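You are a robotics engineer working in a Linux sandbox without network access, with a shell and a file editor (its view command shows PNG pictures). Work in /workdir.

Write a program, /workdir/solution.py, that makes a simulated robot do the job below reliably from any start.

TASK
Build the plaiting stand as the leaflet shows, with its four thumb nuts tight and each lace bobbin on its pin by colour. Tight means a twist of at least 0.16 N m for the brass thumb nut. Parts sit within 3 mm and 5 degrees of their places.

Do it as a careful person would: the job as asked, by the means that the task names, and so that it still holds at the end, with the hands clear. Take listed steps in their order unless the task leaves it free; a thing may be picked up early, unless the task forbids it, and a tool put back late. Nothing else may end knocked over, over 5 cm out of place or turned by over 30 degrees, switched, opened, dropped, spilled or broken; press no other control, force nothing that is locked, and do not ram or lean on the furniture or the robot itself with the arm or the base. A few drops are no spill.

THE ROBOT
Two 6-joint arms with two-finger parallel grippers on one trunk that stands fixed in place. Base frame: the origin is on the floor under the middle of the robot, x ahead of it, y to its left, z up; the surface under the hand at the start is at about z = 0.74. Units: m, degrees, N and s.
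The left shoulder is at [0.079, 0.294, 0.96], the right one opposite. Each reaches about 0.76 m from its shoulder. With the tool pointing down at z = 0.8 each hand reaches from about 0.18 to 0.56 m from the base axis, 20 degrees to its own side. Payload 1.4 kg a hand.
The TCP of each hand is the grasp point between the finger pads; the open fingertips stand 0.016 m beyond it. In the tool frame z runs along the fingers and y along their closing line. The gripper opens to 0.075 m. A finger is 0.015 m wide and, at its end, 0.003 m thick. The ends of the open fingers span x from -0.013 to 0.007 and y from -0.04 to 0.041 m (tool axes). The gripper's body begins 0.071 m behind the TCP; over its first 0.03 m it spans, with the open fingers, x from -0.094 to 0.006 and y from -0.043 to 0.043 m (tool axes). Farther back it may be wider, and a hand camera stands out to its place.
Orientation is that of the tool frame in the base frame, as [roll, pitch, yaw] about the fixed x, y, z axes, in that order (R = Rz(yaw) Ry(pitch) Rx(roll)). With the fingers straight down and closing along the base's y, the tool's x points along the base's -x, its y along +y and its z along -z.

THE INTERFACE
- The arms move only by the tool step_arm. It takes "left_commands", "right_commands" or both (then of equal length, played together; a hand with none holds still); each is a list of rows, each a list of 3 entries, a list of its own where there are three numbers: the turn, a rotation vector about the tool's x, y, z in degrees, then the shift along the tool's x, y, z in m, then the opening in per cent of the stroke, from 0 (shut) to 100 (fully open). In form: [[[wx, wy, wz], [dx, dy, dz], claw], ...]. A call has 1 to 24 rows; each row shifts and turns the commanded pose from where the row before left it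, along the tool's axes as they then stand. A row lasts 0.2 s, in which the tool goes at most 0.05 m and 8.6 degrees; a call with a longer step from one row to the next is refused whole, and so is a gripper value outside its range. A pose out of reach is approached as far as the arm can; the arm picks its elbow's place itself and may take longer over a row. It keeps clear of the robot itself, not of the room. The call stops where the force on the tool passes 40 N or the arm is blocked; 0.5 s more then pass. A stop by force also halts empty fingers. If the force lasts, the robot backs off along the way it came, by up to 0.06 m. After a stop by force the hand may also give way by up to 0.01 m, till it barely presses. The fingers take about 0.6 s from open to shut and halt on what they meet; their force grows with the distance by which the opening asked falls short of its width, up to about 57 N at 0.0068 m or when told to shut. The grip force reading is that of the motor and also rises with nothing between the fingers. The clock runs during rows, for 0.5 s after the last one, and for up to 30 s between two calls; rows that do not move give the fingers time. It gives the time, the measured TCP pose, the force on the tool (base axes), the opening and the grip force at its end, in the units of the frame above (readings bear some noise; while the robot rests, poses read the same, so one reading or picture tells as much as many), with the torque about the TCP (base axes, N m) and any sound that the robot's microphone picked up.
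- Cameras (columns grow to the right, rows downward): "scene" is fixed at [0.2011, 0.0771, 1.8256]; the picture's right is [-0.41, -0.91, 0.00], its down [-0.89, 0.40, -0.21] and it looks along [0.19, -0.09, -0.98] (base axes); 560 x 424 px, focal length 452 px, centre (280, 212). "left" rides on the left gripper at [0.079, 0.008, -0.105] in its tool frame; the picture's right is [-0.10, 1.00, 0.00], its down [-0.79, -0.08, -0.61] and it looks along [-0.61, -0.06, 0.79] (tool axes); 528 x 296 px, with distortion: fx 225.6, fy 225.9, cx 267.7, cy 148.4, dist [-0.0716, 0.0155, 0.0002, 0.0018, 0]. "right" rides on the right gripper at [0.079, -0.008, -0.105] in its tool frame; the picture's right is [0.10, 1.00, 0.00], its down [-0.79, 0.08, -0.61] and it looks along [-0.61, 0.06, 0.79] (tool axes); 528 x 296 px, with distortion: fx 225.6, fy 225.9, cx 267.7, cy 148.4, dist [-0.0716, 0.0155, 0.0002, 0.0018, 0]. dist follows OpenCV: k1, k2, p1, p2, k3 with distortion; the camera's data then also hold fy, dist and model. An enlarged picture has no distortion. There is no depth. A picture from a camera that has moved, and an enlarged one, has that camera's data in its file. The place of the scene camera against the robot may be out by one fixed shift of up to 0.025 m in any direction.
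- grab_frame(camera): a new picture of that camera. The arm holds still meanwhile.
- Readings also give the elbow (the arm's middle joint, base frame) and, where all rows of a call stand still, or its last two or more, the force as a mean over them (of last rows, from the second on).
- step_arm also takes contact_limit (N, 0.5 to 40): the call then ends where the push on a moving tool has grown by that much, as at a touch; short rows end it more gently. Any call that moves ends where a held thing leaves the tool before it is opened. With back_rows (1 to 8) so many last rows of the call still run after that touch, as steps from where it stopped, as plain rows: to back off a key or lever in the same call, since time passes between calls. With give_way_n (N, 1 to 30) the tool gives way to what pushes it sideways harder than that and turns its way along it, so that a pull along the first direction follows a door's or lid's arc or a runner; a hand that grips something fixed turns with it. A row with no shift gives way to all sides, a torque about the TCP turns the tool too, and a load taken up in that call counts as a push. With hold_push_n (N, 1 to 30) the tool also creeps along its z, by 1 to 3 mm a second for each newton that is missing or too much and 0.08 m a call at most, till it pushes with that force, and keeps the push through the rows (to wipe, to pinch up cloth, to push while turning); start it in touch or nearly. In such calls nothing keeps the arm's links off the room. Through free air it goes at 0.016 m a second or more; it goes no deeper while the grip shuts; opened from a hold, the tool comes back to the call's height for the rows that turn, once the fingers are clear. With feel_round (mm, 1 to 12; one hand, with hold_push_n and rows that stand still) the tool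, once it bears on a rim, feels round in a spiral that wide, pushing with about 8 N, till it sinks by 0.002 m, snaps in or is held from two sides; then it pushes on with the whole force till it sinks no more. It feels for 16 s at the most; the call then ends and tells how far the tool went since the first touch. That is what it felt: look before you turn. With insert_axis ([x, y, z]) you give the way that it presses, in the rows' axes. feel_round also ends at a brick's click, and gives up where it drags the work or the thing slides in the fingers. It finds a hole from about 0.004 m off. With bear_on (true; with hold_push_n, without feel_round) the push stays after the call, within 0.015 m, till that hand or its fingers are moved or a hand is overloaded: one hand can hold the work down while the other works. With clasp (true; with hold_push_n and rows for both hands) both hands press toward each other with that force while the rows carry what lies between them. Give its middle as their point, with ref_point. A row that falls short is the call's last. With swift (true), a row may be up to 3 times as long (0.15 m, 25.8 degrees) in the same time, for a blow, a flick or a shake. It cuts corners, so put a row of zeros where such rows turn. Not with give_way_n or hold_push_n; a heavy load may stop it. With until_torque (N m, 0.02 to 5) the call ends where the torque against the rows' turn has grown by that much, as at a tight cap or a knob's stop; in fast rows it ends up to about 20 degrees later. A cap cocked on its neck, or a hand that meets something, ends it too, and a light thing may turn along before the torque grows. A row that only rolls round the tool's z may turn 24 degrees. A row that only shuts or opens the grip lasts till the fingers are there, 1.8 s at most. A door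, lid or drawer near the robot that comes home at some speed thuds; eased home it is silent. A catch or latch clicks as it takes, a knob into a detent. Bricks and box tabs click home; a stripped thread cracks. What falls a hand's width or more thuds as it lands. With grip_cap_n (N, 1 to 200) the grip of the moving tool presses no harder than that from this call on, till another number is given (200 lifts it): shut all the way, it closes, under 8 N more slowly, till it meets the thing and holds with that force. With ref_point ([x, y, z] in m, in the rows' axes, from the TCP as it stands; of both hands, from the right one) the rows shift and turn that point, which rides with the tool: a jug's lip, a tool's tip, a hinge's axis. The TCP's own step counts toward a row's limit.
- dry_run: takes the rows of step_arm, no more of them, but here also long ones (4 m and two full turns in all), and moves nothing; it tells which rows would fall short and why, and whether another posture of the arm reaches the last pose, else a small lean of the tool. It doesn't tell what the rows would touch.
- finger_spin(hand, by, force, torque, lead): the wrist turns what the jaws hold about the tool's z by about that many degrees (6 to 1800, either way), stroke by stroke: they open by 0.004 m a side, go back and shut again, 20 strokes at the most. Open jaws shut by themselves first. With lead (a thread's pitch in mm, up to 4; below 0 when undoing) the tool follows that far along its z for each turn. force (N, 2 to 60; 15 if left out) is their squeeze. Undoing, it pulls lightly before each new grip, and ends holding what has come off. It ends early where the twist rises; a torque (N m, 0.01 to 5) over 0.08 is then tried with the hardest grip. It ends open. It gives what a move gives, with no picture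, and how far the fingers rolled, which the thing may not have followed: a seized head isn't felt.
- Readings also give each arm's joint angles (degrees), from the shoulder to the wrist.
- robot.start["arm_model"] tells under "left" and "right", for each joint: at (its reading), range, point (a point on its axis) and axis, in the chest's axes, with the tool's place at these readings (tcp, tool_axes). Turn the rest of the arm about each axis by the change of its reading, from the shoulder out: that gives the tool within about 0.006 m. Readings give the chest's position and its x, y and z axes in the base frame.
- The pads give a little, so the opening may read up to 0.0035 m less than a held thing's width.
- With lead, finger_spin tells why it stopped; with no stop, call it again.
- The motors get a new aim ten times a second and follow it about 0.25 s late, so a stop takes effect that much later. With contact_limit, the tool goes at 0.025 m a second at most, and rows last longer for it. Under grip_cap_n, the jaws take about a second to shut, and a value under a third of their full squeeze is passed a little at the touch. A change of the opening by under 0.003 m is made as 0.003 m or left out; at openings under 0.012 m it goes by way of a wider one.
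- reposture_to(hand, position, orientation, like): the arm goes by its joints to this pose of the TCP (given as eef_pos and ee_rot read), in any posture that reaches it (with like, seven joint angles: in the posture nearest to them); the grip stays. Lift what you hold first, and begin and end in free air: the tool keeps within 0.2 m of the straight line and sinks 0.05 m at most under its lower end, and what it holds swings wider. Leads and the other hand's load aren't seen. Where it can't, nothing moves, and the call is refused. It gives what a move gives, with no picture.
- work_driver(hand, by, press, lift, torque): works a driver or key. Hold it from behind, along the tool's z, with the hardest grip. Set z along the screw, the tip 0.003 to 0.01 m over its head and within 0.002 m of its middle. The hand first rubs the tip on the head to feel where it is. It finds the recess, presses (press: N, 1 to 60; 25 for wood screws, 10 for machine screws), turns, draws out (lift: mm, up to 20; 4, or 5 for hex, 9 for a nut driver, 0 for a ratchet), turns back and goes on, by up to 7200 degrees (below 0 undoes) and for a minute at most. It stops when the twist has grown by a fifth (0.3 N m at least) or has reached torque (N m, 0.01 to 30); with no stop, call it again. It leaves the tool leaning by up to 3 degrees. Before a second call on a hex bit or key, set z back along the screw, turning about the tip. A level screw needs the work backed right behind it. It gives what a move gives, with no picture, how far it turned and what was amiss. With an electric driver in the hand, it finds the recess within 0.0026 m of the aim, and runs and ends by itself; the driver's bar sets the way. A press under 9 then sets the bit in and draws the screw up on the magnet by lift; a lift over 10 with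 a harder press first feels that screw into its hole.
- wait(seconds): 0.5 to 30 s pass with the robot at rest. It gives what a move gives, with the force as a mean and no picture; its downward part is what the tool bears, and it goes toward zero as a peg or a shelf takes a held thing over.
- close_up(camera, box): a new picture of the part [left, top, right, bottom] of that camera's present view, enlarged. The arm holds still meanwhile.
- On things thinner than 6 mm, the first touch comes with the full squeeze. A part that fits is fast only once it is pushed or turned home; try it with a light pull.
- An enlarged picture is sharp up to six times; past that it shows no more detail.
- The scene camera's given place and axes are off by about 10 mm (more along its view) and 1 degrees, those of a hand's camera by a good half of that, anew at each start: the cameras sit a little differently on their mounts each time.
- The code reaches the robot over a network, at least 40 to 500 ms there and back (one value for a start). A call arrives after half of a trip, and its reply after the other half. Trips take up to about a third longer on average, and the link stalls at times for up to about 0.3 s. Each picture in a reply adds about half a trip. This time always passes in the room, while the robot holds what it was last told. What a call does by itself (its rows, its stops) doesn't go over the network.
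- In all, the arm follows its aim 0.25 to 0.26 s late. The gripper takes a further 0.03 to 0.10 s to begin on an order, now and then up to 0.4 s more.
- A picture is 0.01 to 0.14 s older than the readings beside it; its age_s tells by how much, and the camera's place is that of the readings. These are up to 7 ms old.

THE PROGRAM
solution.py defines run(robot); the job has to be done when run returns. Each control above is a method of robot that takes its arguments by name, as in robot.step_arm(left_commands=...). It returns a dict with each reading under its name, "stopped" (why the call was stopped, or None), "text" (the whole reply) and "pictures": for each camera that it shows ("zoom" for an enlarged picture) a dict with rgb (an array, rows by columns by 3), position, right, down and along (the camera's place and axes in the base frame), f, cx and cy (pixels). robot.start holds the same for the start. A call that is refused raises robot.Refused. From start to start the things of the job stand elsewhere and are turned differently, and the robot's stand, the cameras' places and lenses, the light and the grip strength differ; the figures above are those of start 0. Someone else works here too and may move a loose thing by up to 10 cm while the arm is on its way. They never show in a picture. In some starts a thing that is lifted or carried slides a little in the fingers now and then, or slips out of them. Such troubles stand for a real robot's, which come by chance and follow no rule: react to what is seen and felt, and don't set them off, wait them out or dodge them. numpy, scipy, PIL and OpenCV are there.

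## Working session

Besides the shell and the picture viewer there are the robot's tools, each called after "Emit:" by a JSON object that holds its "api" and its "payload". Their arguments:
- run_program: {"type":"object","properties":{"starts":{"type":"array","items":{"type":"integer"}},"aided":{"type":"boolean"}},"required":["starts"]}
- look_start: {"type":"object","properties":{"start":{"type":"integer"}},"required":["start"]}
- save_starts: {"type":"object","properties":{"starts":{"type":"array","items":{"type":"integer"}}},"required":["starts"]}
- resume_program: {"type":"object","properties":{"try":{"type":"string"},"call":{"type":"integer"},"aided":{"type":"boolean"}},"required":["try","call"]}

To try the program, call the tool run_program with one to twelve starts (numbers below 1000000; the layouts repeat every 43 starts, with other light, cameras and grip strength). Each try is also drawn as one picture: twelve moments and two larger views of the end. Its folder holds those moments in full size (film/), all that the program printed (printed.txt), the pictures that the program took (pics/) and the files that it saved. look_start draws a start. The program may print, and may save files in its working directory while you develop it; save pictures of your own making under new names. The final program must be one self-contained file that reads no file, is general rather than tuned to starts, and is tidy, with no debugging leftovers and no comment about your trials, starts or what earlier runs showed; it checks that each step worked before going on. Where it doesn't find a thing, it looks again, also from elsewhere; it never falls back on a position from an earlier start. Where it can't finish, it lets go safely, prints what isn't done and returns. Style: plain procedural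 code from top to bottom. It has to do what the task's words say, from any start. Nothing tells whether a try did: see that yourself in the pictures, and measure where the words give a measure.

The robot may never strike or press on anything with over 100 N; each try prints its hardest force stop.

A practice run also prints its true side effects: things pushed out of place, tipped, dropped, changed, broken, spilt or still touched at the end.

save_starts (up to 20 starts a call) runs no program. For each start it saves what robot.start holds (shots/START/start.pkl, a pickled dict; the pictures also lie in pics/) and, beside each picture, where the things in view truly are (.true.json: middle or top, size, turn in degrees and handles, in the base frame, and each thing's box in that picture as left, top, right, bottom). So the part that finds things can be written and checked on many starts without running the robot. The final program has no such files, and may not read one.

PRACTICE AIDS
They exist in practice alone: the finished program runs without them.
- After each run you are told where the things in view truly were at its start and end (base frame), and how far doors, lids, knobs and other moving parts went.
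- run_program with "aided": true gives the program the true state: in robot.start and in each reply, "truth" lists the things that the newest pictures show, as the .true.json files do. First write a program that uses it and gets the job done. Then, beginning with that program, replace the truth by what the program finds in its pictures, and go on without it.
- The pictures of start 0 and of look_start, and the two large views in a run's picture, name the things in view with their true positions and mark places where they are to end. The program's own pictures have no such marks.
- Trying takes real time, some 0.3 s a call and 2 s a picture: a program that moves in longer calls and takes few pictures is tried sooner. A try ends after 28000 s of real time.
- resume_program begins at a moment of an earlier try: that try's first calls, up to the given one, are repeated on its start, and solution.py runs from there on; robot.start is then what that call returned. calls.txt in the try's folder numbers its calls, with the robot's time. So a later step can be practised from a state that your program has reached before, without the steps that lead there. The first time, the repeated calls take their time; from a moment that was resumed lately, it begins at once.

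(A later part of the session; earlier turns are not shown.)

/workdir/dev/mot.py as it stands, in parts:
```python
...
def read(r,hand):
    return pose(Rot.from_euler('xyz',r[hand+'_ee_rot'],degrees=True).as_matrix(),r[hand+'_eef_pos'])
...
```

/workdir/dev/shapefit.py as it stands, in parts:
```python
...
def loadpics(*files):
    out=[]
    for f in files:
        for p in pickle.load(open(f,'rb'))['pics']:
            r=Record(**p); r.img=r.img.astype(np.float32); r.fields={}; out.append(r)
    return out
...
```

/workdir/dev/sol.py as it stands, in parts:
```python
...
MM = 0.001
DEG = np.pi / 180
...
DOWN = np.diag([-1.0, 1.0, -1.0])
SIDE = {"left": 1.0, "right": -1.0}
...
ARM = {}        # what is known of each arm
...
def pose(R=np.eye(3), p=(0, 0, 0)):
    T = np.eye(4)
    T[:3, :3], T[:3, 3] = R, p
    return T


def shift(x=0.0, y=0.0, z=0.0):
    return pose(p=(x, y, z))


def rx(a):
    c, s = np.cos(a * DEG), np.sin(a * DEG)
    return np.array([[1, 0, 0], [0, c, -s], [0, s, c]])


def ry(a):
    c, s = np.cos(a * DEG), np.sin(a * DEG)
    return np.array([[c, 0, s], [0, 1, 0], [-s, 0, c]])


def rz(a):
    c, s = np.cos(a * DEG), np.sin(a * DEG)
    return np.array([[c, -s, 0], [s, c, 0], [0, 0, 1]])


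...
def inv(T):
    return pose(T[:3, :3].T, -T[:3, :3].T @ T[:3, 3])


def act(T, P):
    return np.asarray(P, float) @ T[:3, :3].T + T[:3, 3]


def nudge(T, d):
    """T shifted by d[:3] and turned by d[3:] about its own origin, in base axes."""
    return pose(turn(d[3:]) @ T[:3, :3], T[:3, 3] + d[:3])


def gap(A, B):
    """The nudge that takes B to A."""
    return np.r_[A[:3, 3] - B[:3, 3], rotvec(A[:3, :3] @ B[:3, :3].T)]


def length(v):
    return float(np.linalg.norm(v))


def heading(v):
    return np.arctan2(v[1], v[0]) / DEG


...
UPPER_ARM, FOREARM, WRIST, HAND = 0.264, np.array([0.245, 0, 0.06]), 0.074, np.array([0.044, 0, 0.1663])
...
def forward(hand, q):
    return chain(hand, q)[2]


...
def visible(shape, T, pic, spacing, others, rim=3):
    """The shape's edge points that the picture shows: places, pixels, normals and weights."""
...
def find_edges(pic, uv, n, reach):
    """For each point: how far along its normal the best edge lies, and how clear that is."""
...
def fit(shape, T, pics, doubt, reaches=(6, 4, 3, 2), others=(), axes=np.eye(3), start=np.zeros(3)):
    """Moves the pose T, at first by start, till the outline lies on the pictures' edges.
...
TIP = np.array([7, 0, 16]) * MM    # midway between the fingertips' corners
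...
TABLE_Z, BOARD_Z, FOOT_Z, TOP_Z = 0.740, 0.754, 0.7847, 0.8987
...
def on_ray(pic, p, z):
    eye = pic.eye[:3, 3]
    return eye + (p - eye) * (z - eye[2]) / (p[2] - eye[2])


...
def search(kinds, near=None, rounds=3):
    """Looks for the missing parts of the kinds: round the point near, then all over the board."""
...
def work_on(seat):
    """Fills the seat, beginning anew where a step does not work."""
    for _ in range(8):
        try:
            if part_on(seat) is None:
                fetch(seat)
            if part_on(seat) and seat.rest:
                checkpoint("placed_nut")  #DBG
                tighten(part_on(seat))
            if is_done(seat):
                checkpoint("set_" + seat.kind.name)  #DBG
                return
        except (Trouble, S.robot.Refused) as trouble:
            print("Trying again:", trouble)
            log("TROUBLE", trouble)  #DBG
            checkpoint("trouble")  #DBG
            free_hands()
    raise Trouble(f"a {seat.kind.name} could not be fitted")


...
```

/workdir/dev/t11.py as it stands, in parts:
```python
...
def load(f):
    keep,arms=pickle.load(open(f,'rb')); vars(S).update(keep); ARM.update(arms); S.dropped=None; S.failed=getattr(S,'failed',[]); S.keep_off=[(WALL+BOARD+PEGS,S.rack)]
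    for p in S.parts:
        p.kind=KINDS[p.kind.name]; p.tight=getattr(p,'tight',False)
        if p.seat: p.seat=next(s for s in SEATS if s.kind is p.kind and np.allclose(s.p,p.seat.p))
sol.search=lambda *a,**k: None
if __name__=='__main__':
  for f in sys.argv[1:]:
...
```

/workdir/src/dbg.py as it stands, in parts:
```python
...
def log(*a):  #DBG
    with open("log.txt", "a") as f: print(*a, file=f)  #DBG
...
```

View /tmp/a.png

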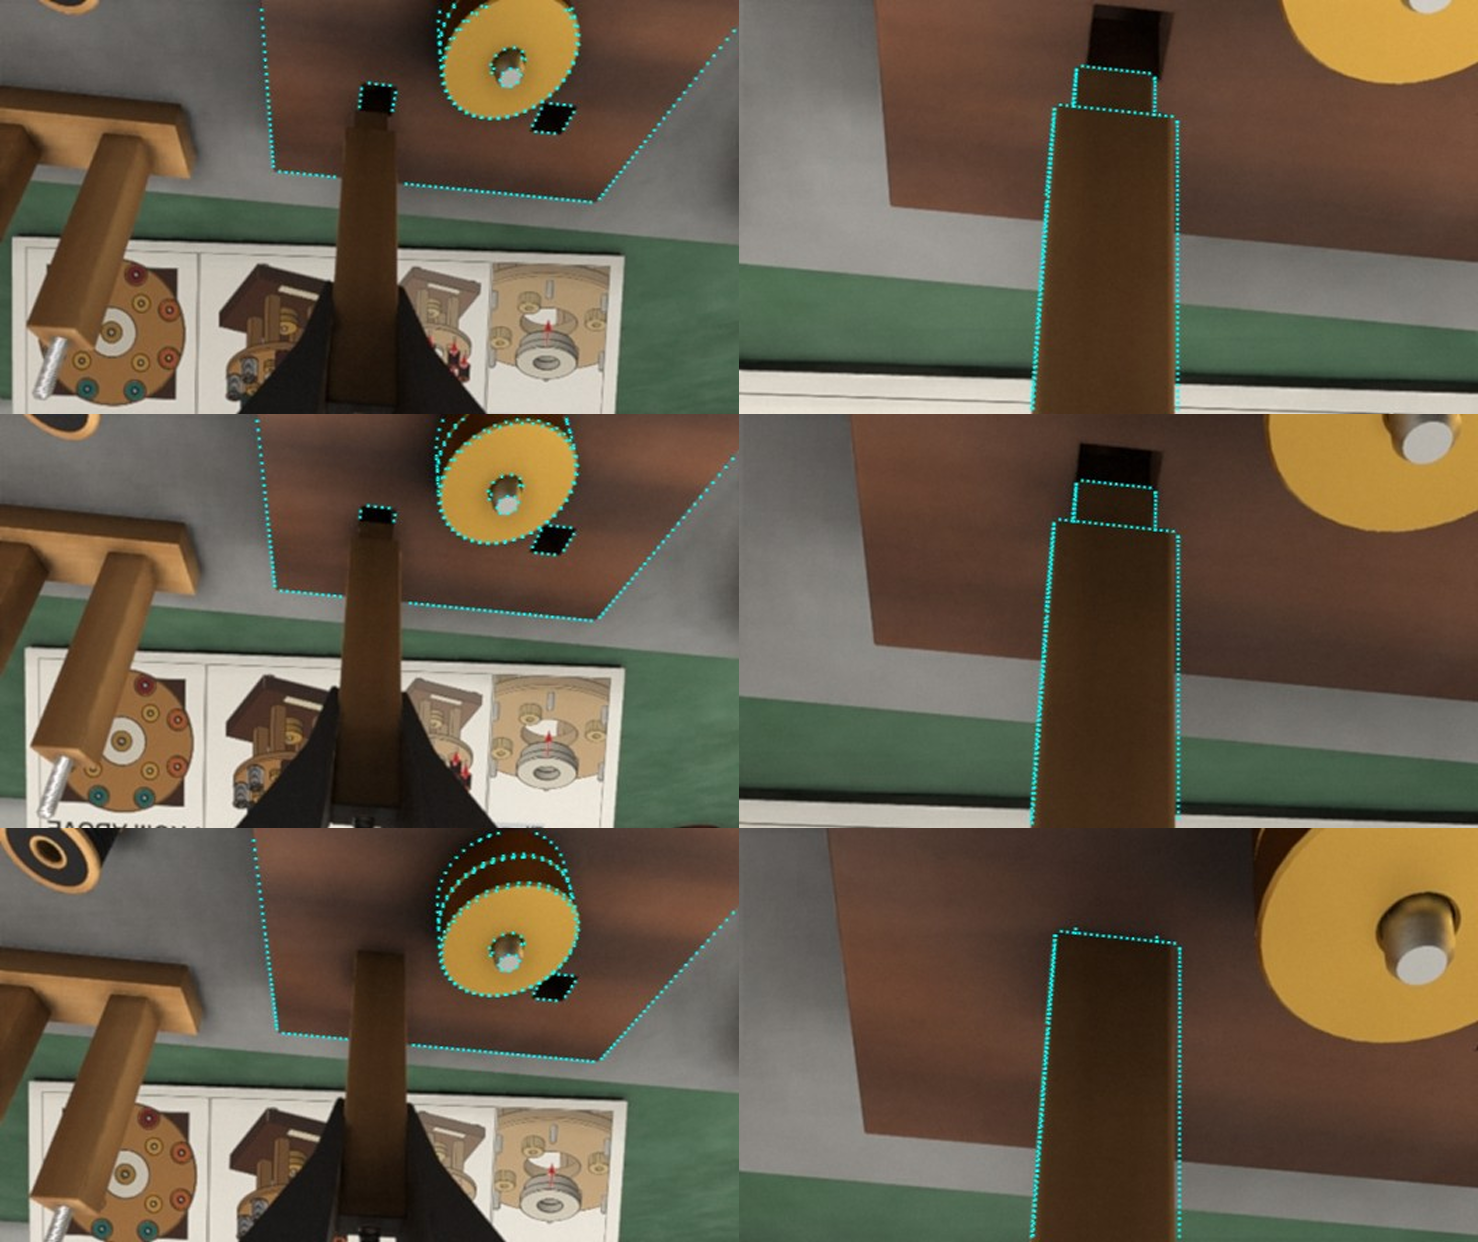

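```bash
cd /workdir; ls shots | tr '\n' ' '; ls shots/19/pics; python3 -c "
import json
d=json.load(open('shots/19/pics/000_scene.true.json'))
print(json.dumps(d)[:1500])"; head -c 1500 dev/shapefit.py; head -5 runs/036_start19/calls.txt | cut -c1-400; ls runs/036_start19/dbg | grep pkl | sed 's/^[0-9]*_//' | sort | uniq -c
```

```text
0 1 10 11 12 13 14 15 16 17 18 19 2 3 4 5 6 7 8 9 000_left.json
000_left.png
000_left.true.json
000_right.json
000_right.png
000_right.true.json
000_scene.json
000_scene.png
000_scene.true.json
{"time_s": 0.0, "things": [{"name": "plaiting stand foot", "centre": [0.431, 0.058, 0.784], "size": [0.15, 0.15, 0.061], "yaw": -90.0, "tilt": 0, "foot_top_z": [0.754, 0.815], "box": [192, 187, 309, 253]}, {"name": "brass counterweight", "centre": [0.252, 0.095, 0.76], "size": [0.038, 0.038, 0.012], "yaw": -84.0, "tilt": 0, "foot_top_z": [0.754, 0.766], "box": [331, 247, 356, 266]}, {"name": "brass counterweight", "centre": [0.253, 0.219, 0.76], "size": [0.038, 0.038, 0.012], "yaw": -175.0, "tilt": 0, "foot_top_z": [0.754, 0.766], "box": [300, 287, 327, 310]}, {"name": "stand leg", "centre": [0.516, -0.087, 0.823], "size": [0.018, 0.018, 0.137], "yaw": -90.0, "tilt": 0, "foot_top_z": [0.755, 0.892], "box": [241, 121, 254, 183]}, {"name": "stand leg", "centre": [0.516, -0.139, 0.823], "size": [0.018, 0.018, 0.137], "yaw": -90.0, "tilt": 0, "foot_top_z": [0.755, 0.892], "box": [254, 114, 266, 174]}, {"name": "stand leg", "centre": [0.515, -0.191, 0.823], "size": [0.018, 0.018, 0.137], "yaw": -90.0, "tilt": 0, "foot_top_z": [0.755, 0.892], "box": [265, 114, 276, 165]}, {"name": "stand leg", "centre": [0.515, -0.243, 0.823], "size": [0.018, 0.018, 0.137], "yaw": -90.0, "tilt": 0, "foot_top_z": [0.755, 0.892], "box": [276, 121, 286, 157]}, {"name": "round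 stand top", "centre": [0.456, 0.288, 0.784], "size": [0.17, 0.17, 0.032], "yaw": -90.0, "tilt": 0, "foot_top_z": [0.768, 0.8], "box": [100, 238, 223, 320]}, {"name": "white lace guide", "centre": [0.324, 0.431, 0.76], "size": [0.
import sys,pickle; sys.path.insert(0,'/workdir/dev')
from sol import *
def loadpics(*files):
    out=[]
    for f in files:
        for p in pickle.load(open(f,'rb'))['pics']:
            r=Record(**p); r.img=r.img.astype(np.float32); r.fields={}; out.append(r)
    return out
def shapefit(fn,par,fixed,pics,T,reaches=(8,6,4,3,3,2,2,2),reach0=0.012,pd=(2,2,2,0.25,0.25,0.25),sym=True):
    """per picture pose; shared params"""
    par=dict(par); names=[k for k in par if k not in fixed]
    Ts=[locate(fn(**par),T,[p],[10,10,10,.5,.5,.01 if sym else 5],reach0)[0] for p in pics]
    for reach in reaches:
        n=len(names); N=n+6*len(pics); H=np.zeros((N,N)); b=np.zeros(N); ssq=[]
        mean=nudge(T,np.mean([gap(t,T) for t in Ts],0))
        for i,(pic,t) in enumerate(zip(pics,Ts)):
            eye=act(inv(t),pic.eye[:3,3]); step=3*length(eye)/pic.f
            sh=fn(**par); P,D,W=outline(sh,eye,step); X=act(t,P); uv=pixels(pic,X)
            ok=inside(pic,uv)&~hidden(sh,eye,P,-0.15*MM)&unhidden(pic,X,pic.hands)
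            tt=pixels(pic,X+1e-4*D@t[:3,:3].T)-uv; nn=np.column_stack([-tt[:,1],tt[:,0]]); nn/=np.linalg.norm(nn,axis=1)[:,None]+1e-9
            J=np.zeros((len(P),N))
            for j,k in enumerate(names):
                P2=outline(fn(**{**par,k:par[k]+1e-5}),eye,step)[0]
                if len(P2)==len(P): J[:,j]=((pixels(pic,act(t,P2))-uv)*nn).sum(1)/1e-5
            for j in range(6):
                d=np.zeros(6); d[j]=1e-6; J[:,n+6*i+j]=((pixels(pic,act(nudge(1 2.9 s step_arm
2 5.1 s step_arm
3 5.1 s close_up
4 7.8 s step_arm
5 7.8 s close_up
      6 fingers.pkl
     14 foot.pkl
     91 hold.pkl
      5 inspect_leg.pkl
      2 inspect_top.pkl
      2 inspect_weight.pkl
      6 placed.pkl
      1 rack.pkl
    331 search.pkl
     11 seen_bobbin.pkl
      1 seen_guide.pkl
      6 seen_nut.pkl
     57 seen_top.pkl
     10 seen_weight.pkl
     74 stand.pkl
```

```bash
mkdir -p /workdir/dev/sag && cd /workdir/dev && cat > sagdata.py <<'EOF'
from shapefit import *
import glob,json,os,re
NAMES={'counterweight':'weight','stand leg':'leg','stand top':'top','guide':'guide','bobbin':'bobbin','thumb nut':'nut','foot':'foot'}
def truth(k):
    out=[]
    for f in glob.glob(f'/workdir/shots/{k}/pics/*.true.json'):
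        for t in json.load(open(f))['things']:
            n=next((v for a,v in NAMES.items() if a in t['name']),None)
            if n and not any(o[0]==n and length(o[1]-t['centre'])<0.016 for o in out):
                c=np.array(t['centre'])
                if n=='top': c[2]=.775
                if n=='foot': c[2]=FOOT_Z
                out.append((n,c,t['yaw'],t['tilt']))
    return out
def info(shape,T,pic,others):
    X,uv,n,W=visible(shape,T,pic,4,list(others)+pic.hands)
    off,clear=find_edges(pic,uv,n,2); Q=act(inv(pic.eye),X)
    g=np.column_stack([n,-(n*Q[:,:2]).sum(1)/Q[:,2]])*(pic.f/Q[:,2:])@pic.eye[:3,:3].T
    J=np.hstack([g,np.cross(X-T[:3,3],g)]); w=W*clear/(1+off**2)**2
    shared=max(0.3,0.1*MM*np.median(np.linalg.norm(J[:,:3],axis=1)))
    H=J.T@(J*(w/(1.5**2+shared**2*(W*clear).sum()))[:,None])
    return H
for run in sys.argv[1:]:
    k=int(run.split('start')[1]); tr=truth(k); rows=[]; seen_trouble=False
    L=open(f'/workdir/runs/{run}/log.txt').read(); m=re.search(r'TROUBLE|stop:',L); last=int(re.findall(r'\[(\d+)_\w+ t=',L[:m.start()] if m else L)[-1])
    prev=None
    for f in sorted(glob.glob(f'/workdir/runs/{run}/dbg/*.pkl'),key=lambda f:int(os.path.basename(f).split('_')[0])):
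        n,tag=os.path.basename(f)[:-4].split('_',1); n=int(n)
        if not (tag in('foot','stand') or tag.startswith(('inspect','seen'))): continue
        if tag=='stand' and (n>last or prev=='stand'): continue
        d=pickle.load(open(f,'rb')); pic=loadpics(f)[-1]; sh,T=d['items'][0]; kind=tag.split('_')[-1]
        if tag=='stand':
            if len(rows) and length(rows[-1]['read']-pic.read)<6: continue
            kind='foot'
        if kind=='top':
            T=pose(T[:3,:3],on_ray(pic,T[:3,3],0.775))
        doubt=[15,15,15,3,3,5] if kind in('foot','top') else [15,15,15,1.5,1.5,5]
        T2,share=fit(sh,T,[pic],doubt,(7,5,4,3,2,2),d['others'])
        c=[t for t in tr if t[0]==kind and length(t[1]-T2[:3,3])<0.028 and t[3]<3]
        if share<0.62 or not (c or kind=='nut'): continue
        rows.append(dict(n=n,tag=tag,kind=kind,hand=pic.hand,read=pic.read,eye=pic.eye,T=T2,T0=T,share=share,H=info(sh,T2,pic,d['others']),true=c[0] if c else None))
    pickle.dump(rows,open(f'/workdir/dev/sag/{run}.pkl','wb')); print(run,len(rows))
EOF
(python3 sagdata.py 036_start0 036_start2 036_start4 036_start6 & python3 sagdata.py 036_start7 036_start11 036_start13 036_start19; wait)
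python3 - <<'EOF'
import pickle,numpy as np
np.set_printoptions(precision=1,suppress=True,linewidth=200)
for k in (0,19):
    rows=pickle.load(open(f'/workdir/dev/sag/036_start{k}.pkl','rb'))
    for r in rows:
        if r['tag'].startswith('seen'): continue
        C=np.linalg.inv(r['H']+np.diag(1/np.array([.015]*3+[.03]*3)**2))
        t=r['true'][1] if r['true'] else np.r_[r['T'][:2,3],.760]
        print(k,r['n'],r['tag'],r['hand'][0],round(r['share'],2),(r['T'][:3,3]-t)*1e3,'was z',round((r['T0'][2,3]-t[2])*1e3,1),'sd',np.sqrt(np.diag(C))[:3]*1e3,r['read'].round())
EOF
```

```text
036_start7 71
036_start11 57
036_start13 43
036_start19 46
036_start0 41
036_start2 49
036_start4 54
036_start6 56
0 1 foot l 0.96 [ 0.6 -5.4 -1.2] was z -1.3 sd [0.8 0.4 1. ] [ 20.   3. 111.  46.  92.  -1.]
0 3 foot l 0.93 [-1.9 -7.3 -0.8] was z -0.9 sd [0.5 0.3 1.1] [18. 34. 69. 76. 92. 40.]
0 5 foot l 0.96 [  0.9 -12.7   1.6] was z 1.6 sd [1.4 0.5 1.2] [ 47.   3. 108.  59. 120.  66.]
0 7 foot l 0.94 [-3.6 -7.9 -1. ] was z -1.0 sd [0.9 0.5 1.2] [ 20.  -1. 111.  50.  93.  -3.]
0 8 foot l 0.91 [-4.1 -9.6 -3.3] was z -3.3 sd [0.6 1.5 1.3] [ -8.   6. 105.  59.  65. -73.]
0 9 foot l 0.89 [ -2.9 -10.1   1.9] was z 1.9 sd [0.3 0.5 1.1] [ 22.  35.  68.  77.  92. -46.]
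0 10 foot l 0.9 [-1.1 -8.8  0.1] was z 0.1 sd [0.4 0.4 1.1] [ 21.  36.  66.  78.  93. -17.]
0 11 foot r 0.97 [  0.7 -18.5 -10. ] was z -10.1 sd [0.7 0.9 1.5] [50. 48. 46. 66. 90. -0.]
0 13 foot r 0.95 [ 3.3  2.4 -0. ] was z -0.0 sd [0.4 0.9 1.1] [ 45.  58.  27.  79.  82. -17.]
0 15 foot r 0.95 [6.1 6.7 2.8] was z 2.8 sd [0.3 1.2 0.9] [ 32.  57.  28.  83.  63. -57.]
0 17 foot r 0.97 [3.7 8.5 0.4] was z 0.4 sd [0.6 0.8 1.2] [47. 53. 33. 77. 87. -0.]
0 18 foot r 0.98 [4.4 7.4 3. ] was z 3.0 sd [1.2 0.3 1. ] [ 64.  49.  43.  76. 114.  57.]
0 19 foot r 0.97 [ 6.6  6.9 -0.4] was z -0.4 sd [0.6 0.8 1.2] [48. 58. 26. 79. 88.  0.]
0 20 foot r 0.97 [6.2 7.6 0.3] was z 0.3 sd [0.6 0.8 1.2] [48. 55. 30. 78. 88.  0.]
0 58 inspect_weight l 0.84 [ 8.8 -0.9  6. ] was z 0.0 sd [0.5 0.8 1.2] [59. 34. 98. 38. 92. -6.]
0 59 inspect_weight l 0.81 [10.   0.1  5.7] was z 0.0 sd [0.5 0.8 1.3] [59. 35. 97. 38. 92. -6.]
0 60 inspect_weight l 0.77 [ 8.5 -0.9  6.7] was z 0.0 sd [0.3 1.1 1.4] [ 59.  36.  97.  39.  88. -35.]
0 61 inspect_weight l 0.71 [-7.6  2.9 -0.1] was z -0.0 sd [0.7 0.4 1.5] [-27.  17. 127.  36.  93.  -2.]
0 66 inspect_weight l 0.81 [ 9.  -0.2  5.4] was z 0.0 sd [0.7 0.5 1.3] [57. 39. 90. 46. 95. 22.]
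0 67 inspect_weight l 0.79 [ 9.  -1.4  6.9] was z 0.0 sd [0.6 1.  1.4] [ 60.  36.  97.  43.  85. -65.]
0 68 inspect_weight l 0.79 [ 9.1 -1.8  6.6] was z 0.0 sd [0.6 0.8 1.3] [ 61.  35.  97.  43.  84. -64.]
0 69 inspect_weight l 0.78 [ 9.5 -1.4  6.5] was z 0.0 sd [1.  0.5 1.4] [ 61.  36.  97.  48.  83. -94.]
0 70 inspect_weight l 0.72 [8.5 0.  5.2] was z 0.0 sd [0.8 0.3 1.4] [53. 39. 92. 49. 93. 63.]
0 71 inspect_weight l 0.77 [8.3 0.8 5.2] was z 0.0 sd [0.7 0.2 1.3] [53. 41. 89. 50. 92. 48.]
0 72 inspect_weight l 0.76 [ 7.3 -0.4  4.8] was z 0.0 sd [0.7 0.4 1.2] [54. 35. 98. 45. 98. 79.]
0 73 inspect_weight l 0.81 [7.1 1.7 5. ] was z 0.0 sd [0.3 1.3 0.9] [ 55.  22. 123.   7.  83. -22.]
19 1 foot l 0.88 [ 3.5 -3.1  0.8] was z 0.8 sd [0.6 0.6 1.4] [32. 26. 78. 68. 90. -1.]
19 3 foot l 0.94 [ 6.6 -1.4  0.1] was z 0.1 sd [0.6 0.3 1. ] [36. 31. 73. 71. 96. 45.]
19 5 foot l 0.96 [9.6 2.8 1.4] was z 1.4 sd [1.1 0.3 0.9] [ 53.  14. 100.  55. 116.  60.]
19 7 foot l 0.96 [ 8.6  4.4 -2.2] was z -2.2 sd [1.2 0.8 1.2] [ 32.  -6. 123.  36.  89.  -1.]
19 8 foot l 0.95 [ 8.8  2.6 -0.2] was z -0.2 sd [0.3 1.1 0.9] [ 11.  14. 100.  55.  62. -65.]
19 9 foot l 0.94 [7.9 1.9 1.3] was z 1.2 sd [0.3 0.6 1. ] [ 29.  33.  71.  72.  82. -50.]
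19 10 foot l 0.91 [8.5 1.6 0.5] was z 0.5 sd [0.6 0.5 1.2] [32. 29. 77. 66. 89. -1.]
19 11 foot r 0.94 [ -5.9 -18.8   1.5] was z 1.3 sd [0.5 0.5 1.3] [43. 49. 41. 80. 90. -0.]
19 13 foot r 0.95 [9.5 2.  0.3] was z 0.3 sd [0.5 0.5 1.1] [43. 51. 39. 82. 91.  3.]
19 15 foot r 0.95 [10.6  1.7 -1.1] was z -1.1 sd [0.3 1.1 0.9] [ 26.  29.  80.  60.  65. -55.]
19 17 foot r 0.97 [ 9.9  3.6 -1.2] was z -1.2 sd [1.  1.  1.2] [ 43.  10. 107.  37.  91.   4.]
19 18 foot r 0.96 [9.3 4.6 1.2] was z 1.2 sd [1.1 0.3 0.9] [ 61.  29.  79.  61. 118.  63.]
19 19 foot r 0.95 [11.1  1.8  0.8] was z 0.8 sd [0.9 0.3 1. ] [ 53.  39.  58.  74. 108.  58.]
19 20 foot r 0.97 [11.5  2.8 -0.6] was z -0.5 sd [0.7 0.8 1.2] [43. 25. 80. 59. 92.  4.]
19 57 inspect_weight l 0.85 [ 8.8  1.  -0.3] was z -0.0 sd [0.4 0.7 1.2] [ 47.  20. 121.  36.  88. -14.]
19 58 stand l 0.9 [9.  3.1 1.3] was z 1.0 sd [0.2 0.4 0.7] [32. 50. 64. 63. 89.  0.]
19 62 inspect_weight l 0.89 [ 8.3  2.3 -1.3] was z -0.1 sd [0.4 0.8 1.2] [ 24.   1. 143.  29.  83. -38.]
19 63 stand l 0.88 [9.5 3.5 1. ] was z 0.8 sd [0.3 0.4 0.7] [32. 45. 73. 55. 89.  1.]
19 67 inspect_leg r 0.87 [17.9  6.3 -3.2] was z -0.0 sd [3.  0.4 1.6] [ 7. 32. 86. 40. 94. 11.]
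19 68 stand r 0.87 [9.2 6.4 0.5] was z 0.4 sd [0.8 0.4 1. ] [ 40.  51.  54.  59. 107.  42.]
19 74 stand r 0.84 [ 9.3  6.5 -0. ] was z 0.2 sd [0.7 0.4 0.8] [ 41.  51.  59.  54. 108.  43.]
19 94 stand r 0.78 [9.7 5.4 1.9] was z 0.8 sd [0.5 1.  0.9] [ 35.  56.  44.  68.  71. -48.]
19 96 stand r 0.78 [9.3 5.6 1.2] was z 0.8 sd [0.5 1.  0.9] [ 35.  54.  49.  65.  71. -47.]
19 120 stand r 0.86 [9.5 6.4 0.5] was z 0.4 sd [0.8 0.4 1. ] [ 40.  52.  52.  60. 107.  42.]
19 124 stand r 0.84 [9.2 6.6 0.2] was z 0.3 sd [0.7 0.4 0.8] [ 41.  51.  59.  54. 107.  43.]
19 146 inspect_leg r 0.83 [19.   7.5 -3.4] was z -0.0 sd [4.4 0.6 0.5] [  9.  18. 120.  -4.  96.   9.]
19 151 inspect_leg r 0.84 [17.1  5.4 -2.8] was z -0.1 sd [3.4 0.5 0.9] [ 16.  24. 104.  16. 101.  17.]
19 192 inspect_leg r 0.81 [15.4  5.6 -2.7] was z -0.0 sd [3.3 0.5 2.7] [19. 49. 55. 65. 96. 23.]
19 199 inspect_leg r 0.79 [15.8  5.7 -2.3] was z -0.1 sd [3.3 0.5 1.8] [ 26.  44.  66.  50. 102.  28.]
19 206 inspect_top l 0.85 [ 8.4  3.6 -1.2] was z 0.0 sd [0.3 0.3 0.4] [-6. 39. 89. 44. 88. -7.]
19 209 inspect_top l 0.86 [ 8.1  3.4 -0.3] was z 0.0 sd [0.4 0.3 0.5] [ 9. 36. 90. 45. 91.  7.]
```

```bash
cd /workdir/dev && cat > sagfit.py <<'EOF'
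from shapefit import *
import glob
from scipy.sparse import lil_matrix
KS=(0,2,4,6,7,11,13,19)
sets=[]
for k in KS:
    rows=pickle.load(open(f'/workdir/dev/sag/036_start{k}.pkl','rb'))
    keep,arms=pickle.load(open(glob.glob(f'/workdir/runs/036_start{k}/ck/*_survey.pkl')[0],'rb'))
    for h in SIDE:
        R=[]
        for r in rows:
            if r['hand']!=h or r['true'] is None: continue
            if r['tag'].startswith('inspect') and any(o['tag']==r['tag'] and length(o['read']-r['read'])<8 for o in R): continue
            C=np.linalg.inv(r['H']+np.diag(1/np.array([.03]*3+[.2]*3)**2))
            if r['kind']=='foot':
                yaw=r['true'][2]+90*round((heading(r['T'][:3,0])-r['true'][2])/90); r['Tt']=pose(rz(yaw),r['true'][1])
                C=C+np.diag(np.r_[[0.5*MM]*3,[0.1*DEG]*2,0.3*DEG]**2); r['L']=np.linalg.cholesky(np.linalg.inv(C)).T
            else:
                r['Tt']=pose(r['T'][:3,:3],r['true'][1]); C=C[:3,:3]+np.eye(3)*(0.6*MM)**2
                r['L']=np.pad(np.linalg.cholesky(np.linalg.inv(C)).T,((0,3),(0,3)))
            r['X']=inv(r['eye'])@r['T']; R.append(r)
        sets.append(Record(k=k,hand=h,rows=R,base=arms[h].base,given=arms[h].given_mount,tips=arms[h].tips,offset=arms[h].offset,mount=arms[h].mount))
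def levers(hand,q):
    s=SIDE[hand]; a=q[1]; b=q[1]+q[2]-90; c=b+q[3]-90
    up=np.sin(a*DEG); fore=(ry(b)@FOREARM)[0]/0.25
    Rh=ry(c)@rx(s*(q[4]-90))@rz(s*q[5])@DOWN
    com=Rh@np.array([0.0,0,0.07]); hx=(com[0]-WRIST*np.sin(c*DEG))/0.14
    hy=np.cross(com,[0,0,-1])@ry(c)[:,0]*s/0.07
    return up,fore,hx,hy
def model(st,r,x,g):
    q=r['read']; up,fore,hx,hy=levers(st.hand,q)
    sag=np.array([0,g[0]*up+g[1]*fore+g[2]*hx,g[3]*fore+g[4]*hx,g[5]*hx,g[6]*hy,0])*(1+x[20])
    ARM[st.hand]=Record(base=st.base)
    T=forward(st.hand,q+x[:6]+sag+np.r_[0,g[7:10],0,0])
    B=shift(*st.base)@nudge(np.eye(4),x[12:18])@shift(*-st.base)
    return B@T@st.given@nudge(np.eye(4),x[6:12])
def res(st,x,g,raw=False):
    out=[]
    for r in st.rows:
        d=gap(model(st,r,x,g)@r['X'],r['Tt'])
        if raw: out.append(d); continue
        m=r['L']@d; out.append(m/np.sqrt(np.sqrt(1+m@m/12)))
    if raw: return np.array(out)
    out+=[(act(st.given@nudge(np.eye(4),x[6:12]),t)-TIP)/(0.5*MM) for t in st.tips]
    return np.concatenate(out)
def solve(spread,gs):
    n=len(spread); X=np.zeros((len(sets),n)); G=np.zeros(len(gs))
    for it in range(6):
        N=len(sets)*n+len(gs); H=np.eye(N); b=-np.r_[X.ravel(),G]; cost=b@b
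        for i,st in enumerate(sets):
            r0=res(st,X[i]*spread,G*gs); cost+=r0@r0; J=np.zeros((len(r0),N))
            for j in np.flatnonzero(spread):
                d=np.zeros(n); d[j]=1e-4; J[:,i*n+j]=(res(st,(X[i]+d)*spread,G*gs)-r0)/1e-4
            for j in np.flatnonzero(gs):
                d=np.zeros(len(gs)); d[j]=1e-4; J[:,len(sets)*n+j]=(res(st,X[i]*spread,(G+d)*gs)-r0)/1e-4
            H+=J.T@J; b-=J.T@r0
        d=np.linalg.solve(H,b); X+=d[:-len(gs)].reshape(X.shape); G+=d[-len(gs):]
        if np.abs(d).max()<0.05: break
    E=np.vstack([res(st,X[i]*spread,G*gs,True)[[r['tag'] in('foot','stand') or r['tag'].startswith('insp') and r['kind']!='leg' for r in st.rows]] for i,st in enumerate(sets)])
    print('cost',round(cost),'logdet',round(np.linalg.slogdet(H)[1]),'rms',np.sqrt((E[:,:3]**2).mean(0))/MM,'g',G*gs,'sd',(np.sqrt(np.diag(np.linalg.inv(H))[-len(gs):])*gs).round(2))
    return X*spread,G*gs
base=np.r_[1,1.5,2.5,2.5,2,3,[4*MM]*3,[0.5*DEG]*3]
if __name__=='__main__':
    print(sum(len(s.rows) for s in sets))
    g0=np.zeros(10); g1=np.r_[[2.]*7,0,0,0]
    solve(np.r_[base,[0]*9],g0)
    solve(np.r_[base,[0]*9],g1)
    X,G=solve(np.r_[base,[5*MM]*3,[1*DEG]*2,0,0,0,0],g0)
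    X,G=solve(np.r_[base,[5*MM]*3,[1*DEG]*2,0,0,0,0],g1)
    for st,x in zip(sets,X): print(st.k,st.hand[0],x[:6].round(1),(x[6:18]/np.tile(np.repeat([MM,DEG],3),2)).round(1))
EOF
time python3 sagfit.py
```

```text
335
cost 4971 logdet 1010 rms [1.9206 2.0849 1.6279] g [0. 0. 0. 0. 0. 0. 0. 0. 0. 0.] sd [0. 0. 0. 0. 0. 0. 0. 0. 0. 0.]
cost 5041 logdet 1049 rms [1.884  2.0607 1.7088] g [ 0.2719  0.4876  0.1368 -0.3099  0.2345  0.1536 -0.4027  0.      0.      0.    ] sd [0.05 0.29 0.19 0.27 0.33 0.3  0.07 0.   0.   0.  ]
cost 8160 logdet 1220 rms [1.8767 5.1385 3.8898] g [0. 0. 0. 0. 0. 0. 0. 0. 0. 0.] sd [0. 0. 0. 0. 0. 0. 0. 0. 0. 0.]
cost 8505 logdet 1252 rms [1.9844 5.2981 3.995 ] g [ 0.4588  0.0795 -0.3332  0.4436  0.2213  0.6788  0.0975  0.      0.      0.    ] sd [0.08 0.35 0.22 0.31 0.38 0.35 0.08 0.   0.   0.  ]
0 l [-0.5  0.2 -0.3  0.  -2.5  2.9] [-1.3 -0.4 -0.  -0.  -0.4  0.4  0.4  3.7 -2.9  0.5 -1.2  0. ]
0 r [ 0.  -0.6  0.2 -2.8  0.3 -0.1] [ 3.9 -1.5 -3.3 -0.   0.3 -0.1 -9.1  0.7 -4.  -0.3 -1.1  0. ]
2 l [ 0.3  0.   0.1 -0.1  0.7 -1.2] [-4.5 -3.4 11.1 -0.1  0.1 -0.   2.7 -2.1 -0.7  0.1 -0.8  0. ]
2 r [ 0.1 -0.4 -0.9  1.4 -0.4  0.7] [-4.2 -3.6  1.1  0.3 -0.   0.1  6.9 -1.2 -1.4  0.3  0.1  0. ]
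4 l [-0.4 -0.5 -0.4  1.7 -0.6  0.6] [ 7.6  1.9 -4.2 -0.2 -0.2 -0.2  6.8 -1.1 -3.7  0.5 -0.4  0. ]
4 r [-0.4 -1.  -1.8  3.  -0.1 -1.2] [-1.5 -1.8  9.   0.1  0.2  0.2  3.9  3.5 -8.8 -0.1  0.2  0. ]
6 l [-0.1  1.1 -0.6  1.5  0.7 -2.5] [ 0.8 -4.6 -3.9 -0.2 -0.4  0.   5.8 -3.7 -2.9  0.2 -1.5  0. ]
6 r [-0.1  0.9 -1.   2.6 -0.4 -1.1] [ 4.7  7.8 -2.2 -0.2 -0.2 -0.1 10.2  0.5 -1.  -0.2 -0.9  0. ]
7 l [ 0.3  0.2 -0.6  2.4  1.3  1.4] [-1.   2.  -6.  -0.   0.2  0.1 10.7 -1.9 -6.  -0.1 -0.7  0. ]
7 r [-0.3 -0.6  0.4  1.6 -0.5  1. ] [ 0.   1.3 -4.2 -0.2  0.   0.5 10.1  0.6 -2.5 -0.3 -0.4  0. ]
11 l [-0.2 -0.1  0.3  0.9  0.2  1.3] [ 5.  -1.3 -4.8 -0.7  0.5 -0.   4.3 -1.6 -0.2  0.7 -0.8  0. ]
11 r [-0.2  0.1  0.   1.1 -0.2  1. ] [-1.   0.1  5.7 -0.4  0.1  0.3  7.4  0.5 -0.8 -0.4 -0.7  0. ]
13 l [-0.3 -0.5 -0.1 -0.7 -1.9  1.9] [-0.6  4.5 -7.6  0.1 -0.5 -0.1 -1.5  2.2 -1.4  0.7 -0.4  0. ]
13 r [ 0.8 -1.   0.3 -2.8  1.5  0.2] [-2.   6.1 -1.9  0.3  0.2  0.3 -8.5  0.7  0.6 -0.6 -0.2  0. ]
19 l [-0.  -0.8  0.2 -2.4  0.7  1.4] [ 4.5 -2.7  4.5 -0.1 -0.1 -0.2 -7.3 -1.9  0.7  0.4 -0.1  0. ]
19 r [-0.3 -0.9 -0.3 -2.8 -1.3 -3.3] [ -3.5  -2.5   4.4   0.4   0.4   0.2 -11.9   1.2  -3.   -0.6  -0.6   0. ]
real	0m27.625s
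user	0m53.719s
sys	0m0.100s
```

```bash
cd /workdir/dev && python3 - <<'EOF'
s=open('sagfit.py').read()
s=s.replace("def res(st,x,g,raw=False):","def res(st,x,g,raw=False,reweigh=False):")
s=s.replace("m=r['L']@d; out.append(m/np.sqrt(np.sqrt(1+m@m/12)))","m=r['L']@d\n        if reweigh: r['w']=1/np.sqrt(np.sqrt(1+m@m/12))\n        out.append(m*r['w'])")
s=s.replace("r0=res(st,X[i]*spread,G*gs);","r0=res(st,X[i]*spread,G*gs,reweigh=True);").replace("range(6):\n        N=","range(8):\n        N=")
open('sagfit.py','w').write(s)
EOF
export OMP_NUM_THREADS=1; time python3 sagfit.py
```

```text
335
cost 4872 logdet 1033 rms [1.8966 2.0378 1.6003] g [0. 0. 0. 0. 0. 0. 0. 0. 0. 0.] sd [0. 0. 0. 0. 0. 0. 0. 0. 0. 0.]
cost 4773 logdet 1076 rms [1.8605 1.9929 1.6382] g [ 0.2929  0.4532  0.2062 -0.2134  0.1406  0.2455 -0.3271  0.      0.      0.    ] sd [0.05 0.28 0.17 0.26 0.3  0.27 0.07 0.   0.   0.  ]
cost 1409 logdet 1361 rms [1.176  0.9888 0.7162] g [0. 0. 0. 0. 0. 0. 0. 0. 0. 0.] sd [0. 0. 0. 0. 0. 0. 0. 0. 0. 0.]
cost 1243 logdet 1406 rms [1.0836 0.9476 0.6408] g [ 0.4928  0.0558 -0.5108  0.4173  0.5697  0.3336  0.1018  0.      0.      0.    ] sd [0.06 0.31 0.17 0.28 0.29 0.27 0.06 0.   0.   0.  ]
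0 l [-1.   0.2 -0.4  0.1 -3.4  2.7] [-1.3 -0.5  0.  -0.1 -0.4  0.1  0.3  3.5 -2.8  0.6 -1.1  0. ]
0 r [ 0.5 -0.8 -1.  -2.9  1.3 -0.5] [  3.5  -1.   -3.3   0.2   0.4  -0.1 -13.2   3.4  -3.7  -0.4  -0.3   0. ]
2 l [ 0.3 -0.   0.1 -0.   0.7 -1.2] [-4.5 -3.4 11.1 -0.1  0.1 -0.1  2.9 -2.1 -0.6  0.1 -0.7  0. ]
2 r [-0.3  0.  -0.5  3.7 -0.4  4.9] [-4.  -3.1  1.1  0.4 -0.1  0.2 14.8 -1.8 -2.  -0.1 -0.3  0. ]
4 l [-0.3 -0.6 -0.3  1.7 -0.6  0.6] [ 7.6  1.9 -4.1 -0.2 -0.2 -0.2  7.1 -1.1 -3.6  0.5 -0.3  0. ]
4 r [-0.5 -0.4 -1.2  4.2 -0.6 -2.4] [-1.  -2.3  9.  -0.2 -0.   0.  12.2  4.7 -7.5 -0.9 -0.4  0. ]
6 l [ 0.2  0.4 -0.1  1.7  0.7 -2.8] [ 0.4 -4.4 -3.8 -0.2 -0.3  0.2  8.5 -2.7 -2.7  0.3 -1.1  0. ]
6 r [-0.1  0.8 -1.1  2.8 -0.4 -1.1] [ 4.7  7.7 -2.2 -0.2 -0.2 -0.1 10.5  0.4 -1.3 -0.3 -0.9  0. ]
7 l [ 0.6  0.1 -0.2  3.4  2.5  2.6] [-0.5  3.  -5.8  0.3 -0.   0.1 13.8 -2.5 -5.2  0.1 -0.9  0. ]
7 r [-0.3 -0.6  0.3  1.7 -0.5  1. ] [ 0.1  1.3 -4.2 -0.2 -0.   0.5 10.1  0.5 -2.6 -0.3 -0.4  0. ]
11 l [-0.4 -0.2  0.5  0.8  0.3  1.2] [ 5.  -1.3 -4.7 -0.8  0.5 -0.   3.3 -2.5  0.4  0.7 -0.7  0. ]
11 r [-0.2  0.   0.1  1.2 -0.2  1. ] [-1.   0.1  5.7 -0.4  0.1  0.4  7.5  0.5 -0.8 -0.4 -0.6  0. ]
13 l [-0.4 -0.4 -0.2 -0.5 -1.9  1.9] [-0.5  4.3 -7.6  0.  -0.5 -0.1 -1.4  2.2 -1.3  0.7 -0.4  0. ]
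13 r [ 0.6 -0.6  0.5 -3.9  2.1 -0. ] [ -2.1   4.7  -2.2  -0.3   0.1   0.5 -12.    2.4   1.4   0.1  -0.4   0. ]
19 l [-0.  -0.8  0.2 -2.4  0.7  1.3] [ 4.5 -2.7  4.5 -0.1 -0.1 -0.3 -7.2 -1.9  0.6  0.4 -0.1  0. ]
19 r [-0.7 -0.3 -0.5 -3.4 -1.9 -4.8] [ -3.   -3.3   4.3  -0.    0.2   0.  -14.9   2.2  -1.9  -0.3  -0.6   0. ]
real	0m22.037s
user	0m21.937s
sys	0m0.060s
```

```bash
cd /workdir/dev && python3 - <<'EOF'
from shapefit import *
import glob,os
np.set_printoptions(precision=2,suppress=True,linewidth=200)
for k in (0,19,7):
  for f in sorted(glob.glob(f'/workdir/runs/036_start{k}/ck/*.pkl'),key=lambda f:int(os.path.basename(f).split('_')[0]))[:12:2]:
    keep,arms=pickle.load(open(f,'rb')); r=keep['reply']
    print(k,os.path.basename(f),np.array(r.get('chest position'))*1e3,np.array(r.get('chest axes')).ravel()[[1,2,5]]/DEG)
    for h in SIDE: print('    ',h,arms[h].read.round(1),np.delete(r[h+'_joint angles'],2)-arms[h].read)
st=pickle.load(open('/workdir/shots/0/start.pkl','rb')); print(st['arm_model']['left'])
EOF
```

```text
0 84_survey.pkl [  0.   -0.2 960. ] [0. 0. 0.]
     left [-7.7 34.6 71.1 74.4 93.  -3.1] [ 0.07 -0.01  0.13 -0.06 -0.01  0.07]
     right [-23.5 -11.6 109.9  80.5  86.7 -20.7] [ 0.02 -0.06 -0.05  0.01  0.04  0.04]
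0 106_trouble.pkl [  0.   -0.2 960. ] [0.   0.01 0.  ]
     left [ 59.7  39.3  99.   33.2  87.6 -34.8] [-0.02  0.01 -0.01  0.06 -0.01 -0.01]
     right [-23.5 -11.7 110.1  80.4  86.7 -20.7] [-0.09  0.04 -0.1   0.05 -0.06 -0.07]
0 130_set_weight.pkl [  0.   -0.2 960. ] [0. 0. 0.]
     left [20.4 45.9 72.6 61.8 93.3  2. ] [-0.04  0.01 -0.09  0.06  0.01 -0.05]
     right [-23.6 -11.8 110.2  80.5  86.6 -20.8] [-0.02  0.   -0.05  0.1   0.03 -0.  ]
0 151_trouble.pkl [ -0.1  -0.2 960. ] [0.   0.01 0.  ]
     left [ 60.5  39.3  99.   37.2  84.1 -64.2] [ 0.04 -0.05  0.01 -0.06 -0.01  0.1 ]
     right [-23.6 -11.9 110.2  80.5  86.6 -20.8] [ 0.02  0.08 -0.09  0.06 -0.07 -0.06]
0 176_trouble.pkl [ -0.1  -0.2 960. ] [0.   0.01 0.  ]
     left [53.  44.2 91.6 44.5 92.2 47.7] [-0.03  0.01 -0.14  0.02  0.02  0.04]
     right [-23.7 -11.9 110.2  80.6  86.5 -20.9] [ 0.05  0.08 -0.07  0.    0.03 -0.02]
0 199_trouble.pkl [ -0.1  -0.1 960. ] [ 0.    0.01 -0.01]
     left [ 55.8  27.5 123.7   0.5  82.  -21.4] [ 0.05  0.06 -0.02 -0.02  0.05  0.04]
     right [-23.6 -11.9 110.2  80.6  86.5 -20.9] [ 0.02  0.11 -0.09 -0.01  0.03  0.05]
19 83_survey.pkl [ -0.1  -0.  959.9] [0. 0. 0.]
     left [ 11.1  -3.6 118.9  66.7  89.   -1.5] [-0.02 -0.04  0.05 -0.04  0.05 -0.02]
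     right [-22.5 -11.3 109.7  80.3  89.7 -17.5] [-0.08 -0.1   0.14 -0.07 -0.07  0.01]
19 103_set_weight.pkl [ -0.1  -0.  959.9] [0. 0. 0.]
     left [32.4 50.9 62.5 64.1 89.7  1. ] [-0.03 -0.11  0.22 -0.21  0.06 -0.03]
     right [-22.7 -11.4 109.9  80.2  89.6 -17.5] [ 0.05  0.02  0.05 -0.04  0.02 -0.05]
19 122_set_weight.pkl [ -0.1  -0.  959.9] [0. 0. 0.]
     left [32.3 43.2 72.6 55.8 89.3  0.7] [-0.05 -0.03  0.12 -0.09 -0.01 -0.04]
     right [-22.6 -11.5 109.8  80.3  89.6 -17.6] [ 0.03 -0.03  0.05  0.01  0.02  0.02]
19 182_hover_leg.pkl [ -0.1  -0.  959.9] [0. 0. 0.]
     left [-21.8 -11.3 109.4  79.3  86.9 -23.9] [-0.05  0.04  0.03  0.02 -0.04  0.03]
     right [ 35.   56.1  44.5  68.1  71.  -47.6] [-0.05 -0.13  0.23 -0.12  0.04 -0.  ]
19 273_trouble.pkl [ -0.1  -0.  959.9] [0. 0. 0.]
     left [-21.9 -11.4 109.4  79.4  86.9 -24. ] [ 0.02 -0.04  0.06 -0.06  0.01  0.01]
     right [ 40.1  50.3  53.2  60.3 106.7  42.8] [ 0.02 -0.06  0.17 -0.12 -0.02  0.05]
19 301_set_leg.pkl [ -0.1  -0.  959.9] [0. 0. 0.]
     left [-21.9 -11.4 109.5  79.4  86.9 -24. ] [ 0.01 -0.11  0.04 -0.06  0.01 -0.01]
     right [ 46.3  33.9  90.4  18.9 124.9  38.1] [-0.02 -0.08  0.15 -0.14  0.    0.01]
7 85_survey.pkl [  0.1  -0.1 960. ] [0. 0. 0.]
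     left [14.1 18.9 95.  62.6 87.  -3. ] [ 0.02 -0.01  0.04  0.02 -0.01  0.02]
     right [-22.7 -10.8 108.2  75.7  88.1 -24. ] [ 0.04 -0.01 -0.04 -0.01 -0.05 -0.04]
7 106_set_weight.pkl [  0.1  -0.1 960. ] [0. 0. 0.]
     left [30.4 54.9 55.4 40.6 87.8 -0.7] [ 0.01  0.06 -0.1   0.02  0.1   0.11]
     right [-22.8 -10.9 108.4  75.7  88.  -24.1] [ 0.04 -0.02  0.04 -0.03  0.05  0.06]
7 126_set_weight.pkl [  0.1  -0.1 960. ] [0. 0. 0.]
     left [30.3 54.4 53.3 43.1 87.2 -1.6] [ 0.02  0.02  0.01  0.01  0.09 -0.01]
     right [-22.8 -11.  108.4  75.7  88.  -24.1] [ 0.04  0.05 -0.01 -0.04 -0.04 -0.03]
7 148_set_leg.pkl [  0.1  -0.1 960. ] [0. 0. 0.]
     left [-22.9 -11.5 109.   74.   84.9 -24.6] [ 0.02  0.01  0.08 -0.04  0.01  0.04]
     right [ 33.   55.3  46.4  45.3 109.   26.3] [-0.03  0.13 -0.23  0.16  0.01  0.04]
7 175_set_leg.pkl [  0.1  -0.1 960. ] [0. 0. 0.]
     left [-23.  -11.6 109.2  74.   84.8 -24.7] [ 0.03 -0.04  0.02  0.02  0.01  0.05]
     right [ 41.5  54.3  54.9  26.7 121.1  28.6] [-0.03  0.08 -0.13  0.07 -0.01  0.  ]
7 197_set_leg.pkl [  0.1  -0.1 960. ] [0. 0. 0.]
     left [-23.  -11.7 109.3  74.   84.8 -24.6] [ 0.01  0.08 -0.05 -0.03  0.   -0.07]
     right [ 36.   44.1  64.1  45.  107.9  30.8] [-0.04  0.12 -0.12  0.06  0.03  0.05]
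{'at': [16.49, 13.57, 0.0, 88.47, 77.84, 89.48, 16.31], 'range': [[-148.0, 173.0], [-88.0, 118.0], [0.0, 0.0], [2.0, 175.0], [-88.0, 88.0], [2.0, 178.0], [-118.0, 118.0]], 'point': [[0.06, 0.3, -0.0409], [0.0792, 0.2943, 0.0], [0.0792, 0.2943, 0.0], [0.1386, 0.2767, 0.2566], [0.3803, 0.2051, 0.2642], [0.4184, 0.1939, 0.1903], [0.3805, 0.2048, 0.1549]], 'axis': [[0.0, 0.0, -1.0], [0.2839, 0.9589, 0.0], [0.0, 0.0, 0.0], [0.2839, 0.9589, 0.0], [0.2839, 0.9589, 0.0], [0.9589, -0.2839, 0.002], [0.0007, 0.0093, 1.0]], 'slides': [False, False, False, False, False, False, False], 'tcp': [0.3364, 0.2037, 0.0239], 'tool_axes': [[-1.0, 0.0031, 0.0007], [0.0031, 1.0, -0.0093], [-0.0007, -0.0093, -1.0]]}
```

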